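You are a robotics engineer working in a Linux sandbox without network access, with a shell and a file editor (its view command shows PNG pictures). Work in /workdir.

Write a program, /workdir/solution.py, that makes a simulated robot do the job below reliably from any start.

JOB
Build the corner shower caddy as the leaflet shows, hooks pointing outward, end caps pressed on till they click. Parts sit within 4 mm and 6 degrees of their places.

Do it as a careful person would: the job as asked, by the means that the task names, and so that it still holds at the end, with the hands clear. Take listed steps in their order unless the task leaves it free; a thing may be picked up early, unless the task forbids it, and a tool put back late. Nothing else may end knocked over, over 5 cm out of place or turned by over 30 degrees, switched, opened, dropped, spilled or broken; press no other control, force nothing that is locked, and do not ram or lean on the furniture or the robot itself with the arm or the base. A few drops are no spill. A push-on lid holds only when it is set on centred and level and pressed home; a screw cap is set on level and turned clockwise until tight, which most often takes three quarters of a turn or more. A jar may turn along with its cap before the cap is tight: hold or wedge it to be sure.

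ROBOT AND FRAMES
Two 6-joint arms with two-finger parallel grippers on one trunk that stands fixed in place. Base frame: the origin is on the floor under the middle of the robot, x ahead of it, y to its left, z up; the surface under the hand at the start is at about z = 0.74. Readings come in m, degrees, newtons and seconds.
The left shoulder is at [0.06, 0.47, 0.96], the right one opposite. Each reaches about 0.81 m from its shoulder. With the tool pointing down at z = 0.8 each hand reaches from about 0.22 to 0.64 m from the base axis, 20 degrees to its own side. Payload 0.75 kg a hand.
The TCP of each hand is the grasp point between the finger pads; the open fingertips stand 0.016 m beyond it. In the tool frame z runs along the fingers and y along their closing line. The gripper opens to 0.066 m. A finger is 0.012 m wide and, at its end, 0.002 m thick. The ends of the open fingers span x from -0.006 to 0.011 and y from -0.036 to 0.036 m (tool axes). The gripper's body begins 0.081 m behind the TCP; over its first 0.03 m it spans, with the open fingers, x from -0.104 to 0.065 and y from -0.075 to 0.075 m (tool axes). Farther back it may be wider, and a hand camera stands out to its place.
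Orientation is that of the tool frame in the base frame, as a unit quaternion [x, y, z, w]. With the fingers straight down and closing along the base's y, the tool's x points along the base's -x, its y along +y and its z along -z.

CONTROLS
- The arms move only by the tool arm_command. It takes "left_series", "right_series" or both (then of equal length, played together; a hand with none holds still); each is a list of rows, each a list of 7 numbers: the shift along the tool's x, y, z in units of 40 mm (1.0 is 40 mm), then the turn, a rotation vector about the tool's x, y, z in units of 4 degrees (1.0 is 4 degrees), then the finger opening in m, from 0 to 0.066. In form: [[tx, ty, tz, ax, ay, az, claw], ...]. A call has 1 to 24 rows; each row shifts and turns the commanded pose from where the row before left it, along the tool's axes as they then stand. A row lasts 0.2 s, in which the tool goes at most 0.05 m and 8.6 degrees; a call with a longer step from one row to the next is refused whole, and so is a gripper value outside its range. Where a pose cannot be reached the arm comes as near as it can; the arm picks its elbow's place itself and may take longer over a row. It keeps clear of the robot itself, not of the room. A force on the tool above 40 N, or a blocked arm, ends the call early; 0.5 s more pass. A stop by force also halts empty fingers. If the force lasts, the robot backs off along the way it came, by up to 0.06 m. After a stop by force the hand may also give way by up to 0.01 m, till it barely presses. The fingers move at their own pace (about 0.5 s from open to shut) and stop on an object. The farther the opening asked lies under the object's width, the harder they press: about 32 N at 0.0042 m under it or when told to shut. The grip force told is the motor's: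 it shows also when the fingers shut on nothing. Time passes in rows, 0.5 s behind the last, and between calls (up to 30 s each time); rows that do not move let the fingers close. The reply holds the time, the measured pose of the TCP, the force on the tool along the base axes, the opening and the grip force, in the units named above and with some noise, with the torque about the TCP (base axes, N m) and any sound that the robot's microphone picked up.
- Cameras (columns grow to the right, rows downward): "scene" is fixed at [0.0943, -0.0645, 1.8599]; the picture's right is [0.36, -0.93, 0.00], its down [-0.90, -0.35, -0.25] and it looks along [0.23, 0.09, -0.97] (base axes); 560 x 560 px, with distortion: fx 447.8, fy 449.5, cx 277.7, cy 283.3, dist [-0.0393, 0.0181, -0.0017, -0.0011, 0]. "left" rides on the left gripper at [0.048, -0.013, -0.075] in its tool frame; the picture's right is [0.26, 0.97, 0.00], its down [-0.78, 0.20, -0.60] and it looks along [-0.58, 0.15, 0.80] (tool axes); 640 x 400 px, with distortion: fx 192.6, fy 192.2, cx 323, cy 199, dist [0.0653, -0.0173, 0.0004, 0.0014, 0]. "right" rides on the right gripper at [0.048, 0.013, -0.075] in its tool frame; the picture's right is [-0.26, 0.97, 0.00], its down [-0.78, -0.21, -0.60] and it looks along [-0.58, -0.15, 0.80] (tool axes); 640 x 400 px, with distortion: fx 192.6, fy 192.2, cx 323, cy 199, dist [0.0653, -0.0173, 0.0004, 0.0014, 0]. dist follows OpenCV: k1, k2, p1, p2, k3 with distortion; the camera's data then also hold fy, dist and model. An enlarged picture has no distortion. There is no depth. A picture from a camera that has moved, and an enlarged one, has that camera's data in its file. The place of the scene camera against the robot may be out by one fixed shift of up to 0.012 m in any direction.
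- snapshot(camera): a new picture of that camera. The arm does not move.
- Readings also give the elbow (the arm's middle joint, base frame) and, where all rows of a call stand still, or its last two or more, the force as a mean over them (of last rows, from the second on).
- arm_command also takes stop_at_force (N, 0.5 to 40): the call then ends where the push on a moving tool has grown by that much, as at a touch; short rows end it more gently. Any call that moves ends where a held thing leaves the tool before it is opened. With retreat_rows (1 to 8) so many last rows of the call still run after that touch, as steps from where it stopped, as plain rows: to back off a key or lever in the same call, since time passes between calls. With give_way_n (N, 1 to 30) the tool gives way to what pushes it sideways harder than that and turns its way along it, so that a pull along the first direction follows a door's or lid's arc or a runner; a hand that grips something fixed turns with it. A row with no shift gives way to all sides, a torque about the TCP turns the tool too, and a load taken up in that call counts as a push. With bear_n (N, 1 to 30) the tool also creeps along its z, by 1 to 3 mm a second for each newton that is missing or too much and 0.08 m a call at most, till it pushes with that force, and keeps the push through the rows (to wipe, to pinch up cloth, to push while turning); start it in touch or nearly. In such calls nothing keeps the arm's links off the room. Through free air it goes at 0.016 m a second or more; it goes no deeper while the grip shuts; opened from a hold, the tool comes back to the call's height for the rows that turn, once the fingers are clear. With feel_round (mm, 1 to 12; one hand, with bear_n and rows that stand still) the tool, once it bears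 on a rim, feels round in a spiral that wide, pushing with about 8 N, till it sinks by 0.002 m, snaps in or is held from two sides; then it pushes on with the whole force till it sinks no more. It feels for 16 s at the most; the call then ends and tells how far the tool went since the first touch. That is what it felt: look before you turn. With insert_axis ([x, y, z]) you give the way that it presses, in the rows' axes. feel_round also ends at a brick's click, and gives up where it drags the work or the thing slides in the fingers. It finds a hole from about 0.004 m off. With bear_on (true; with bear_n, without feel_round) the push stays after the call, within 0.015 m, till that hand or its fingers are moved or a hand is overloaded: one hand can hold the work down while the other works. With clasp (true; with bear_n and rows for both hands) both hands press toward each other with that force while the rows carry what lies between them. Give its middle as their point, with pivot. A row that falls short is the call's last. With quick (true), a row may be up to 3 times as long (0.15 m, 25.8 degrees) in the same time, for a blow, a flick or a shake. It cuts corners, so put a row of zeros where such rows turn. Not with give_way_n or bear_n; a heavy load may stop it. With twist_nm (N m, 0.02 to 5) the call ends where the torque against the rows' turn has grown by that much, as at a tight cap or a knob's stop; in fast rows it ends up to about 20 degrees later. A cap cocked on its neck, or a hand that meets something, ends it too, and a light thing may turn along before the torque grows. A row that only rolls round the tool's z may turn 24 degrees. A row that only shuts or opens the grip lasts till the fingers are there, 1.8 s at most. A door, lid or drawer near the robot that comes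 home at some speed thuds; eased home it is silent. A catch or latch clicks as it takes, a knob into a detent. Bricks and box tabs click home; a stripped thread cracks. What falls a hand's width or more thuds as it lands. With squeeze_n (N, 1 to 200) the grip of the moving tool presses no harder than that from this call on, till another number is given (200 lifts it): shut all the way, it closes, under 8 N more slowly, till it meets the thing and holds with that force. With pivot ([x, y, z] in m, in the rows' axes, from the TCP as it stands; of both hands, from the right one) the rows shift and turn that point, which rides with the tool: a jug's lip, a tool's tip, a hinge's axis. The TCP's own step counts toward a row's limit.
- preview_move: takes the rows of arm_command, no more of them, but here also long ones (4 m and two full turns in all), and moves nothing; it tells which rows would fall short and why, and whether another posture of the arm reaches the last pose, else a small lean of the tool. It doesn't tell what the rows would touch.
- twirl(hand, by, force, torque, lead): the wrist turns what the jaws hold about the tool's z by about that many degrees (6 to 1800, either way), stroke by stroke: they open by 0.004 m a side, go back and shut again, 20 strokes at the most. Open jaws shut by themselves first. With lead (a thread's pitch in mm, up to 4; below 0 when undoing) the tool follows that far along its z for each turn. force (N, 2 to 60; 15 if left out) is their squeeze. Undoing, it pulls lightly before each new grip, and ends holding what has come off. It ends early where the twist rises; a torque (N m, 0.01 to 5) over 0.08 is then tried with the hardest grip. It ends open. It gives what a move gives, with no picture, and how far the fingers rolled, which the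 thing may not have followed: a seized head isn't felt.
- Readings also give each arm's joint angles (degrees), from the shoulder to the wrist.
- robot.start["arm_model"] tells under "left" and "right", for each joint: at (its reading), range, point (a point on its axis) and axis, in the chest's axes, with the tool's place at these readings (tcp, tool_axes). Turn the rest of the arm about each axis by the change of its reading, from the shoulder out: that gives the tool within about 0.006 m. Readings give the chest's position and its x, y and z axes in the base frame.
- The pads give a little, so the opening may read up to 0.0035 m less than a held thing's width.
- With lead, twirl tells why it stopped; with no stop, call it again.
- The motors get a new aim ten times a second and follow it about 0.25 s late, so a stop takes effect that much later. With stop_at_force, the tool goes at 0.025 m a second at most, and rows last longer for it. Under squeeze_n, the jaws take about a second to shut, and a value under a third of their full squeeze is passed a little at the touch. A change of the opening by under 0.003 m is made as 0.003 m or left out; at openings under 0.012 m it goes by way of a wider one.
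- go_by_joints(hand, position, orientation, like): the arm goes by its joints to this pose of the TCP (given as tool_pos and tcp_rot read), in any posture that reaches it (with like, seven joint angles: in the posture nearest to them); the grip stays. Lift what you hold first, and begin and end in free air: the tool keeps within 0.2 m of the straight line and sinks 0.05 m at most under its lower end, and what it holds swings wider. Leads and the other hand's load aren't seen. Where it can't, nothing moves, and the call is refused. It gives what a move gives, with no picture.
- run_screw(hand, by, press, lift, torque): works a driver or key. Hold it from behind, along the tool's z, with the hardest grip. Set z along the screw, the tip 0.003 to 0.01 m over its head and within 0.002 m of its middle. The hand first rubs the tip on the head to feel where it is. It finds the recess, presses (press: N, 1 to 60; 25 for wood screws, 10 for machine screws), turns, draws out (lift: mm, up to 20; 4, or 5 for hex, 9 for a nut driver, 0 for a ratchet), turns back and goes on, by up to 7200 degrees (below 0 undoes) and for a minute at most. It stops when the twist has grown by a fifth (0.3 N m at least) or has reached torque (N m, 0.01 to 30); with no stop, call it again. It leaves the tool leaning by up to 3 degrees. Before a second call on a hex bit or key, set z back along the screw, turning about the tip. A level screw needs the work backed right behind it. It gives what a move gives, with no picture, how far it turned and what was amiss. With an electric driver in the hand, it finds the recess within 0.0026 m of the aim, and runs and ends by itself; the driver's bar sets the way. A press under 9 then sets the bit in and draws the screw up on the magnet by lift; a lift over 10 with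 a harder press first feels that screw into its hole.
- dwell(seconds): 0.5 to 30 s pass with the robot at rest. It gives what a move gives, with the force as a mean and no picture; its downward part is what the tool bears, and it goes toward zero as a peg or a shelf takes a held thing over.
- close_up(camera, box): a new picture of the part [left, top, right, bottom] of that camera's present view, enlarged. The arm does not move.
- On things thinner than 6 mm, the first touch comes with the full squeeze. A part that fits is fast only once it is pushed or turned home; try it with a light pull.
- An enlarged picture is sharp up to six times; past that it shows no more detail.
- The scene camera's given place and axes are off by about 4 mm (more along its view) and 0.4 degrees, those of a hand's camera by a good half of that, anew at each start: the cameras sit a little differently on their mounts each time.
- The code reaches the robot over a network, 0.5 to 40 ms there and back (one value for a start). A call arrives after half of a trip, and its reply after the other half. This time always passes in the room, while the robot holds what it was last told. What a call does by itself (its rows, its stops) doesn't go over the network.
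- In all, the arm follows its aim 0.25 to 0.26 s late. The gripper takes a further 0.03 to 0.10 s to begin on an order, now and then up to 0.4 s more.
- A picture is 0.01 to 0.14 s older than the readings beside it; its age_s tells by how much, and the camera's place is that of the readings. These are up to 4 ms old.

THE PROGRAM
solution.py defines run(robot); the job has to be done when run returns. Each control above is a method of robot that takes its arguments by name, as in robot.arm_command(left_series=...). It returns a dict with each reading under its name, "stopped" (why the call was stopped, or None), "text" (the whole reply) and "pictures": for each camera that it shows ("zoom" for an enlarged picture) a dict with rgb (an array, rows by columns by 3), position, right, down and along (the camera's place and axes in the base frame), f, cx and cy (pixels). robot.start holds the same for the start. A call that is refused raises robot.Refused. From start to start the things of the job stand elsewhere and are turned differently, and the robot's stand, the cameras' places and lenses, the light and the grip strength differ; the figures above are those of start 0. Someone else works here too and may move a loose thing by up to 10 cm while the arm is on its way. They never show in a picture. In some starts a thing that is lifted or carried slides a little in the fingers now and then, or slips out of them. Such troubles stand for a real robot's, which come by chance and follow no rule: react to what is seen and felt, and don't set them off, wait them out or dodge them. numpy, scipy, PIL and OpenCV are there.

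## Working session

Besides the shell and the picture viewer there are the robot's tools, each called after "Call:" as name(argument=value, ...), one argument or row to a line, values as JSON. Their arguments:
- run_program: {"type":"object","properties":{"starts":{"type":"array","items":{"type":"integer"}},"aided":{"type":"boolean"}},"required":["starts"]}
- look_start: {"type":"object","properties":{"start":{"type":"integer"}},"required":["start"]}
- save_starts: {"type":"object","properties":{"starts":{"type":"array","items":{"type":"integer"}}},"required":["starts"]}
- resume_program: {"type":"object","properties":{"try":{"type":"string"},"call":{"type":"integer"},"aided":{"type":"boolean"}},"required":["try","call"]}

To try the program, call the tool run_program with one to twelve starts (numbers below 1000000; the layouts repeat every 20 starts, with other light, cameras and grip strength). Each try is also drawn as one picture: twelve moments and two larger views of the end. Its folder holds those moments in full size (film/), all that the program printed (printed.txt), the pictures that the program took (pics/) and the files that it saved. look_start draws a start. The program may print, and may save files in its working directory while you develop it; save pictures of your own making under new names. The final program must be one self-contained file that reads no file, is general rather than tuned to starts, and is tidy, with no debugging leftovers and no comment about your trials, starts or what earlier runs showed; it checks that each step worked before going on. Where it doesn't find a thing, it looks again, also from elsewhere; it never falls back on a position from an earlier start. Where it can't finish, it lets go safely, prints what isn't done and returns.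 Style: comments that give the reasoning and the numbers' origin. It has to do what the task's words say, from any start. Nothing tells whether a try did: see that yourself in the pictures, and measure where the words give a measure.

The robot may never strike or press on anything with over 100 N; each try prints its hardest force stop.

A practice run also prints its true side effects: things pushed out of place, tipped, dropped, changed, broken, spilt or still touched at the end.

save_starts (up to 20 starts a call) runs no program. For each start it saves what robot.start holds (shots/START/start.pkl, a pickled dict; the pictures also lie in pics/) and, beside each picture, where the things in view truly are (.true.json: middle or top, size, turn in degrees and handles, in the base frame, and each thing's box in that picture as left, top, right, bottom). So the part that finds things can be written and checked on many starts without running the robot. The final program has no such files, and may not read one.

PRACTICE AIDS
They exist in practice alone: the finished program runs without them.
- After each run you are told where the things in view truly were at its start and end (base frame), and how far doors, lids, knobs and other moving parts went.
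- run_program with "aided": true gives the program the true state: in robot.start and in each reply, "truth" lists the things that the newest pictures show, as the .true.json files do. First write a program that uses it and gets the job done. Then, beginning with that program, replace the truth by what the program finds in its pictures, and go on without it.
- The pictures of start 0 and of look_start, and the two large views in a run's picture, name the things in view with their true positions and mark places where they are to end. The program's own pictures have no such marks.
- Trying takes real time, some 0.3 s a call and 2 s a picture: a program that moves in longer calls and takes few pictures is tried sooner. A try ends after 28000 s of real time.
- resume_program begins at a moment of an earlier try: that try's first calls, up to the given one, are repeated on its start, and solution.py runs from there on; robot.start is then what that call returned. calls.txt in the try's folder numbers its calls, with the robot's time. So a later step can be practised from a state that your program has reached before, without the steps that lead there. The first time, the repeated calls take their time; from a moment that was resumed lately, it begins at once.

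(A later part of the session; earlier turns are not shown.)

```bash
cd /workdir && python3 build.py final && wc solution.py && cat dev/tmove.py && cat dev/res.sh && cat dev/wrapper.py
```

```text
  2176  14022 114814 solution.py
import sys,re,time;sys.path.insert(0,'/workdir/dev')
from why import *
m.dev.quiet=True;m.dev.snap=lambda *a:0;rng=np.random.default_rng(1)
class Got(Exception): pass
def got(*a,**k): raise Got
m.Handler.pick=got;m.Bench.travel=lambda *a,**k:0;m.Bench.locate=got
for run in sys.argv[2:]:
    d=glob.glob(f'/workdir/runs/{run}')[0];res={}
    for l in open(d+'/log.txt'):
        g=re.match(r' *(\d+) +\d+ (FIT|ASIDE|BASE) ?(.*)',l)
        if not g or 'leg' in g[3] or g[3]=='hook': continue
        f=f'{d}/v/{int(g[1]):04d}_step.pkl'
        b,F=m.dev.unsnap(f,None)
        if any(a.held for a in b.arms): continue
        t=[t for t in b.things if t.name==(g[3] or 'base') and not t.rides_on(b.base) or (t is b.base and not g[3])][0]
        was=t.T;ob=b.obstacles(t);n=0
        for k in range(200):
            a=rng.uniform(0,7);T=flat(pose(np.r_[np.cos(a),np.sin(a),0]*rng.uniform(.05,.1))@was)@turn('z',rng.uniform(-25,25))
            c=apply(T,t.cloud)
            if ob.query(c[::3])[0].min()<.006 or np.any(footprint(c,0)&~b.table_top()) or any(np.any(footprint(c,0)&footprint(apply(o.T,o.cloud),0)) for o in b.standing() if o is not t): continue
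            t.put(None,T,np.zeros(6));t.fallen=t is not b.base;F.setbacks=2;b.rr=0
            try:
                F.step();r='?'
            except Got: r='ok'
            except Mishap as e: r='no'
            res.setdefault(g[2][0]+' '+t.name,[]).append(r)
            if r!='ok': print(run,g[1],g[2],t.name,T[:2,3].round(3),round(yaw_of(T)),'reach',round(min(length((T[:3,3]-a.shoulder)[:2]) for a in b.arms),3),'gap',round(ob.query(c)[0].min()*1e3),flush=True)
            n+=1
            if n>=int(sys.argv[1]): break
    print(run,{k:f"{v.count('no')}/{len(v)}" for k,v in res.items()},flush=True)
for d in runs/$1_start*; do echo == $d; grep -E "RESULT|FALLEN|ROUGH|TEXT|MISHAP|HAND OVER|DROPPING|PRINT|PRESS HOME" $d/log.txt | grep -v -E "heard: (thud|snap)" | grep -v -E "$2" | sed -E 's/^ *([0-9]+) +[0-9]+ +/\1 /; s/ \[[^]]*\] ([0-9.-]+)$/ h\1/; s/there is no way to take the .*/noway/' | cut -c1-120; done
import os,sys
os.environ['OMP_NUM_THREADS']=os.environ['OPENBLAS_NUM_THREADS']='1'
sys.path.insert(0,'/workdir/dev')
import harness
def run(robot):
    import cv2;cv2.setNumThreads(1)
    text=open('/workdir/dev/frozen.py').read();open('source.py','w').write(text)
    m=harness.load(text);m.dev.open('.');m.print=lambda *a:m.dev.note('PRINT',*a) if a[0]!='Mishap:' else 0;m.dev.truth=harness.truth_of(int(os.getcwd().split('start')[-1].split('_')[0]))
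    try:
        if robot.start.get('t',1)>0:
            path=open('/workdir/dev/resume.txt').read().strip();n=int(os.path.basename(path)[:4]);R=harness.Recorder(robot,m.dev,n)
            R.start=harness.pickle.load(open('/workdir/shots/0/start.pkl','rb'))
            bench,fitter=m.dev.unsnap(path,R)
            if os.path.exists('/workdir/dev/hook.py'): exec(open('/workdir/dev/hook.py').read(),dict(m.__dict__,bench=bench,fitter=fitter,m=m))
            elif 'mishap' in path:
                try: fitter.recover()
                except m.Mishap as e: m.dev.note('MISHAP in first recover',e);fitter.recover()
            fitter.build();fitter.leave()
        else:
            m.START=int(os.getcwd().split('start')[-1].split('_')[0])
            if os.path.exists('/workdir/dev/patch.py'): exec(open('/workdir/dev/patch.py').read(),m.__dict__)
            m.run(harness.Recorder(robot,m.dev))
    finally: m.dev.note('END; waited',m.dev.wait)
```

Call:
run_program(
  starts=[100,101,102,103,104,105],
  aided=false,
)

```text
start 100: the program ran to its end; ended at 1016 s after 675 calls; force stops 0; side effects: none; picture: runs/036_start100/film.png
truly, at the start (base frame, m): caddy base middle [0.503, -0.004, 0.753], turned -91.0 degrees; hook shelf middle [0.46, 0.277, 0.75], turned -91.0 degrees; soap shelf middle [0.468, -0.336, 0.75], turned -93.0 degrees; long leg middle [0.319, 0.445, 0.812], turned -93.0 degrees; short leg middle [0.316, 0.395, 0.797], turned -93.0 degrees; long leg middle [0.311, 0.296, 0.812], turned -93.0 degrees; short leg middle [0.314, 0.345, 0.797], turned -93.0 degrees; long leg middle [0.308, 0.246, 0.812], turned -93.0 degrees; short leg middle [0.305, 0.196, 0.797], turned -93.0 degrees; flannel hook middle [0.289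, -0.371, 0.777], turned -95.0 degrees; flannel hook middle [0.283, -0.43, 0.777], turned -95.0 degrees; drip pan middle [0.329, 0.098, 0.751], turned -6.0 degrees; soap pan middle [0.286, -0.013, 0.75], turned 5.0 degrees; drain grid middle [0.338, -0.107, 0.752], turned 17.0 degrees; rose soap middle [0.275, -0.19, 0.75], turned 5.0 degrees; brush pot middle [0.322, -0.279, 0.775], turned -80.0 degrees
truly, at the end (base frame, m): caddy base middle [0.396, 0.0, 0.753], turned -88.0 degrees; hook shelf middle [0.391, 0.0, 0.86], turned -88.0 degrees; soap shelf middle [0.396, 0.0, 0.938], turned -88.0 degrees; long leg middle [0.365, -0.104, 0.812], turned -73.0 degrees; short leg middle [0.364, -0.104, 0.905], turned 152.0 degrees; long leg middle [0.359, 0.101, 0.812], turned -71.0 degrees; short leg middle [0.359, 0.102, 0.905], turned 152.0 degrees; long leg middle [0.465, 0.002, 0.812], turned 165.0 degrees; short leg middle [0.465, 0.002, 0.905], turned -12.0 degrees; flannel hook middle [0.294, 0.056, 0.859], turned -105.0 degrees; flannel hook middle [0.297, -0.062, 0.859], turned -71.0 degrees; drip pan middle [0.367, -0.001, 0.757], turned -88.0 degrees; soap pan middle [0.354, -0.001, 0.942], turned 91.0 degrees; drain grid middle [0.355, -0.001, 0.949], turned -89.0 degrees; rose soap middle [0.355, 0.0, 0.971], turned 91.0 degrees; brush pot middle [0.416, 0.002, 0.967], turned -139.0 degrees
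Mishap: the base is not where it was
The caddy is built.

start 101: the program ran to its end; ended at 1087 s after 699 calls; force stops 0; side effects: none; picture: runs/036_start101/film.png
truly, at the start (base frame, m): caddy base middle [0.604, -0.019, 0.753], turned -102.0 degrees; hook shelf middle [0.618, 0.31, 0.75], turned -91.0 degrees; soap shelf middle [0.628, -0.339, 0.75], turned -99.0 degrees; long leg middle [0.424, 0.401, 0.812], turned -99.0 degrees; short leg middle [0.416, 0.352, 0.797], turned -99.0 degrees; long leg middle [0.399, 0.253, 0.812], turned -99.0 degrees; short leg middle [0.408, 0.303, 0.797], turned -99.0 degrees; long leg middle [0.391, 0.204, 0.812], turned -99.0 degrees; short leg middle [0.383, 0.155, 0.797], turned -99.0 degrees; flannel hook middle [0.423, -0.44, 0.777], turned -100.0 degrees; flannel hook middle [0.413, -0.499, 0.777], turned -100.0 degrees; drip pan middle [0.402, 0.06, 0.751], turned -8.0 degrees; soap pan middle [0.383, -0.031, 0.75], turned 5.0 degrees; drain grid middle [0.365, -0.112, 0.752], turned 7.0 degrees; rose soap middle [0.427, -0.197, 0.75], turned 9.0 degrees; brush pot middle [0.472, -0.292, 0.775], turned -104.0 degrees
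truly, at the end (base frame, m): caddy base middle [0.419, -0.028, 0.753], turned -91.0 degrees; hook shelf middle [0.414, -0.028, 0.86], turned -91.0 degrees; soap shelf middle [0.419, -0.028, 0.938], turned -91.0 degrees; long leg middle [0.383, -0.13, 0.812], turned -74.0 degrees; short leg middle [0.383, -0.13, 0.905], turned 134.0 degrees; long leg middle [0.387, 0.075, 0.812], turned -60.0 degrees; short leg middle [0.387, 0.076, 0.905], turned 179.0 degrees; long leg middle [0.488, -0.03, 0.812], turned 148.0 degrees; short leg middle [0.488, -0.03, 0.905], turned -31.0 degrees; flannel hook middle [0.319, 0.033, 0.859], turned -108.0 degrees; flannel hook middle [0.317, -0.085, 0.859], turned -74.0 degrees; drip pan middle [0.39, -0.028, 0.757], turned -91.0 degrees; soap pan middle [0.378, -0.027, 0.942], turned 88.0 degrees; drain grid middle [0.378, -0.026, 0.949], turned 88.0 degrees; rose soap middle [0.38, -0.026, 0.971], turned -92.0 degrees; brush pot middle [0.44, -0.029, 0.967], turned -27.0 degrees
The caddy is built.

start 102: the program ran to its end; ended at 1226 s after 779 calls; force stops 0; side effects: none; picture: runs/036_start102/film.png
truly, at the start (base frame, m): caddy base middle [0.605, -0.026, 0.753], turned -97.0 degrees; hook shelf middle [0.628, 0.281, 0.75], turned -110.0 degrees; soap shelf middle [0.598, -0.36, 0.75], turned -77.0 degrees; long leg middle [0.403, 0.447, 0.812], turned -84.0 degrees; short leg middle [0.409, 0.397, 0.797], turned -84.0 degrees; long leg middle [0.42, 0.298, 0.812], turned -84.0 degrees; short leg middle [0.414, 0.348, 0.797], turned -84.0 degrees; long leg middle [0.425, 0.248, 0.812], turned -84.0 degrees; short leg middle [0.43, 0.199, 0.797], turned -84.0 degrees; flannel hook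 middle [0.416, -0.403, 0.777], turned -77.0 degrees; flannel hook middle [0.429, -0.462, 0.777], turned -77.0 degrees; drip pan middle [0.381, 0.088, 0.751], turned 20.0 degrees; soap pan middle [0.363, -0.055, 0.75], turned -10.0 degrees; drain grid middle [0.444, -0.166, 0.752], turned 20.0 degrees; rose soap middle [0.355, -0.197, 0.75], turned -7.0 degrees; brush pot middle [0.367, -0.272, 0.775], turned -107.0 degrees
truly, at the end (base frame, m): caddy base middle [0.405, 0.0, 0.753], turned -89.0 degrees; hook shelf middle [0.4, -0.001, 0.86], turned -89.0 degrees; soap shelf middle [0.405, 0.0, 0.938], turned -89.0 degrees; long leg middle [0.372, -0.103, 0.812], turned -62.0 degrees; short leg middle [0.372, -0.103, 0.905], turned -45.0 degrees; long leg middle [0.369, 0.102, 0.812], turned -73.0 degrees; short leg middle [0.369, 0.102, 0.905], turned -180.0 degrees; long leg middle [0.474, 0.001, 0.812], turned -45.0 degrees; short leg middle [0.474, 0.001, 0.905], turned -29.0 degrees; flannel hook middle [0.303, 0.057, 0.859], turned -106.0 degrees; flannel hook middle [0.304, -0.061, 0.859], turned -72.0 degrees; drip pan middle [0.376, -0.001, 0.757], turned -89.0 degrees; soap pan middle [0.365, 0.0, 0.942], turned 91.0 degrees; drain grid middle [0.363, 0.0, 0.949], turned 90.0 degrees; rose soap middle [0.363, 0.0, 0.971], turned -90.0 degrees; brush pot middle [0.426, 0.0, 0.967], turned -15.0 degrees
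The caddy is built.

start 103: the program ran to its end; ended at 1130 s after 748 calls; force stops 0; side effects: none; picture: runs/036_start103/film.png
truly, at the start (base frame, m): caddy base middle [0.573, -0.04, 0.753], turned -87.0 degrees; hook shelf middle [0.569, 0.285, 0.75], turned -84.0 degrees; soap shelf middle [0.585, -0.364, 0.75], turned -86.0 degrees; long leg middle [0.389, 0.417, 0.812], turned -83.0 degrees; short leg middle [0.395, 0.367, 0.797], turned -83.0 degrees; long leg middle [0.406, 0.268, 0.812], turned -83.0 degrees; short leg middle [0.4, 0.318, 0.797], turned -83.0 degrees; long leg middle [0.412, 0.218, 0.812], turned -83.0 degrees; short leg middle [0.418, 0.169, 0.797], turned -83.0 degrees; flannel hook middle [0.41, -0.423, 0.777], turned -107.0 degrees; flannel hook middle [0.392, -0.48, 0.777], turned -107.0 degrees; drip pan middle [0.39, 0.069, 0.751], turned -7.0 degrees; soap pan middle [0.394, -0.018, 0.75], turned 14.0 degrees; drain grid middle [0.362, -0.109, 0.752], turned 0.0 degrees; rose soap middle [0.395, -0.184, 0.75], turned -7.0 degrees; brush pot middle [0.414, -0.302, 0.775], turned -86.0 degrees
truly, at the end (base frame, m): caddy base middle [0.406, -0.004, 0.753], turned -92.0 degrees; hook shelf middle [0.401, -0.004, 0.86], turned -92.0 degrees; soap shelf middle [0.406, -0.003, 0.938], turned -92.0 degrees; long leg middle [0.368, -0.105, 0.812], turned -70.0 degrees; short leg middle [0.369, -0.105, 0.905], turned -48.0 degrees; long leg middle [0.376, 0.1, 0.812], turned -75.0 degrees; short leg middle [0.377, 0.1, 0.905], turned 179.0 degrees; long leg middle [0.475, -0.007, 0.812], turned -48.0 degrees; short leg middle [0.476, -0.006, 0.905], turned -33.0 degrees; flannel hook middle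 [0.308, 0.06, 0.859], turned -109.0 degrees; flannel hook middle [0.303, -0.058, 0.859], turned -75.0 degrees; drip pan middle [0.377, -0.004, 0.757], turned -92.0 degrees; soap pan middle [0.364, -0.001, 0.942], turned 88.0 degrees; drain grid middle [0.363, -0.002, 0.949], turned 88.0 degrees; rose soap middle [0.364, -0.001, 0.971], turned 87.0 degrees; brush pot middle [0.427, -0.005, 0.967], turned -130.0 degrees
Mishap: the end cap is not where it was
Mishap: the drain grid does not sit right
The caddy is built.

start 104: the program ran to its end; ended at 1169 s after 780 calls; force stops 0; side effects: none; picture: runs/036_start104/film.png
truly, at the start (base frame, m): caddy base middle [0.61, -0.056, 0.753], turned -89.0 degrees; hook shelf middle [0.562, 0.247, 0.75], turned -86.0 degrees; soap shelf middle [0.606, -0.366, 0.75], turned -84.0 degrees; long leg middle [0.389, 0.382, 0.812], turned -86.0 degrees; short leg middle [0.392, 0.332, 0.797], turned -86.0 degrees; long leg middle [0.398, 0.232, 0.812], turned -86.0 degrees; short leg middle [0.395, 0.282, 0.797], turned -86.0 degrees; long leg middle [0.401, 0.182, 0.812], turned -86.0 degrees; short leg middle [0.404, 0.132, 0.797], turned -86.0 degrees; flannel hook middle [0.393, -0.413, 0.777], turned -86.0 degrees; flannel hook middle [0.396, -0.473, 0.777], turned -86.0 degrees; drip pan middle [0.398, 0.052, 0.751], turned 1.0 degrees; soap pan middle [0.371, -0.031, 0.75], turned 12.0 degrees; drain grid middle [0.405, -0.116, 0.752], turned -6.0 degrees; rose soap middle [0.437, -0.19, 0.75], turned -8.0 degrees; brush pot middle [0.356, -0.287, 0.775], turned -82.0 degrees
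truly, at the end (base frame, m): caddy base middle [0.412, -0.056, 0.753], turned -92.0 degrees; hook shelf middle [0.407, -0.055, 0.86], turned -92.0 degrees; soap shelf middle [0.412, -0.055, 0.938], turned -92.0 degrees; long leg middle [0.374, -0.156, 0.812], turned -62.0 degrees; short leg middle [0.375, -0.156, 0.905], turned -46.0 degrees; long leg middle [0.383, 0.048, 0.812], turned -47.0 degrees; short leg middle [0.383, 0.048, 0.905], turned 179.0 degrees; long leg middle [0.481, -0.058, 0.812], turned -151.0 degrees; short leg middle [0.482, -0.058, 0.905], turned -18.0 degrees; flannel hook middle [0.313, 0.007, 0.859], turned -109.0 degrees; flannel hook middle [0.309, -0.11, 0.859], turned -75.0 degrees; drip pan middle [0.384, -0.055, 0.757], turned -92.0 degrees; soap pan middle [0.371, -0.053, 0.942], turned 87.0 degrees; drain grid middle [0.372, -0.053, 0.949], turned 87.0 degrees; rose soap middle [0.372, -0.054, 0.971], turned 87.0 degrees; brush pot middle [0.433, -0.055, 0.967], turned -140.0 degrees
Mishap: the drain grid does not sit right
Mishap: the drain grid does not sit right
Mishap: the soap does not sit right
The caddy is built.

start 105: the program ran to its end; ended at 1073 s after 704 calls; force stops 0; side effects: none; picture: runs/036_start105/film.png
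truly, at the start (base frame, m): caddy base middle [0.607, -0.011, 0.753], turned -83.0 degrees; hook shelf middle [0.561, 0.307, 0.75], turned -99.0 degrees; soap shelf middle [0.587, -0.374, 0.75], turned -95.0 degrees; long leg middle [0.364, 0.417, 0.812], turned -85.0 degrees; short leg middle [0.368, 0.367, 0.797], turned -85.0 degrees; long leg middle [0.377, 0.267, 0.812], turned -85.0 degrees; short leg middle [0.372, 0.317, 0.797], turned -85.0 degrees; long leg middle [0.381, 0.217, 0.812], turned -85.0 degrees; short leg middle [0.385, 0.168, 0.797], turned -85.0 degrees; flannel hook middle [0.39, -0.38, 0.777], turned -79.0 degrees; flannel hook middle [0.402, -0.439, 0.777], turned -79.0 degrees; drip pan middle [0.376, 0.081, 0.751], turned -8.0 degrees; soap pan middle [0.397, -0.01, 0.75], turned -7.0 degrees; drain grid middle [0.362, -0.111, 0.752], turned 13.0 degrees; rose soap middle [0.35, -0.195, 0.75], turned -18.0 degrees; brush pot middle [0.405, -0.266, 0.775], turned -87.0 degrees
truly, at the end (base frame, m): caddy base middle [0.4, -0.014, 0.753], turned -90.0 degrees; hook shelf middle [0.396, -0.014, 0.86], turned -90.0 degrees; soap shelf middle [0.4, -0.014, 0.938], turned -90.0 degrees; long leg middle [0.367, -0.117, 0.812], turned -61.0 degrees; short leg middle [0.367, -0.117, 0.905], turned -45.0 degrees; long leg middle [0.366, 0.088, 0.812], turned -88.0 degrees; short leg middle [0.366, 0.088, 0.905], turned -179.0 degrees; long leg middle [0.469, -0.014, 0.812], turned -45.0 degrees; short leg middle [0.47, -0.013, 0.905], turned -15.0 degrees; flannel hook middle [0.3, 0.044, 0.859], turned -107.0 degrees; flannel hook middle [0.3, -0.074, 0.859], turned -73.0 degrees; drip pan middle [0.372, -0.014, 0.757], turned -89.0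 degrees; soap pan middle [0.359, -0.014, 0.942], turned 90.0 degrees; drain grid middle [0.361, -0.015, 0.949], turned 89.0 degrees; rose soap middle [0.358, -0.013, 0.971], turned 89.0 degrees; brush pot middle [0.421, -0.013, 0.967], turned -13.0 degrees
The caddy is built.
```

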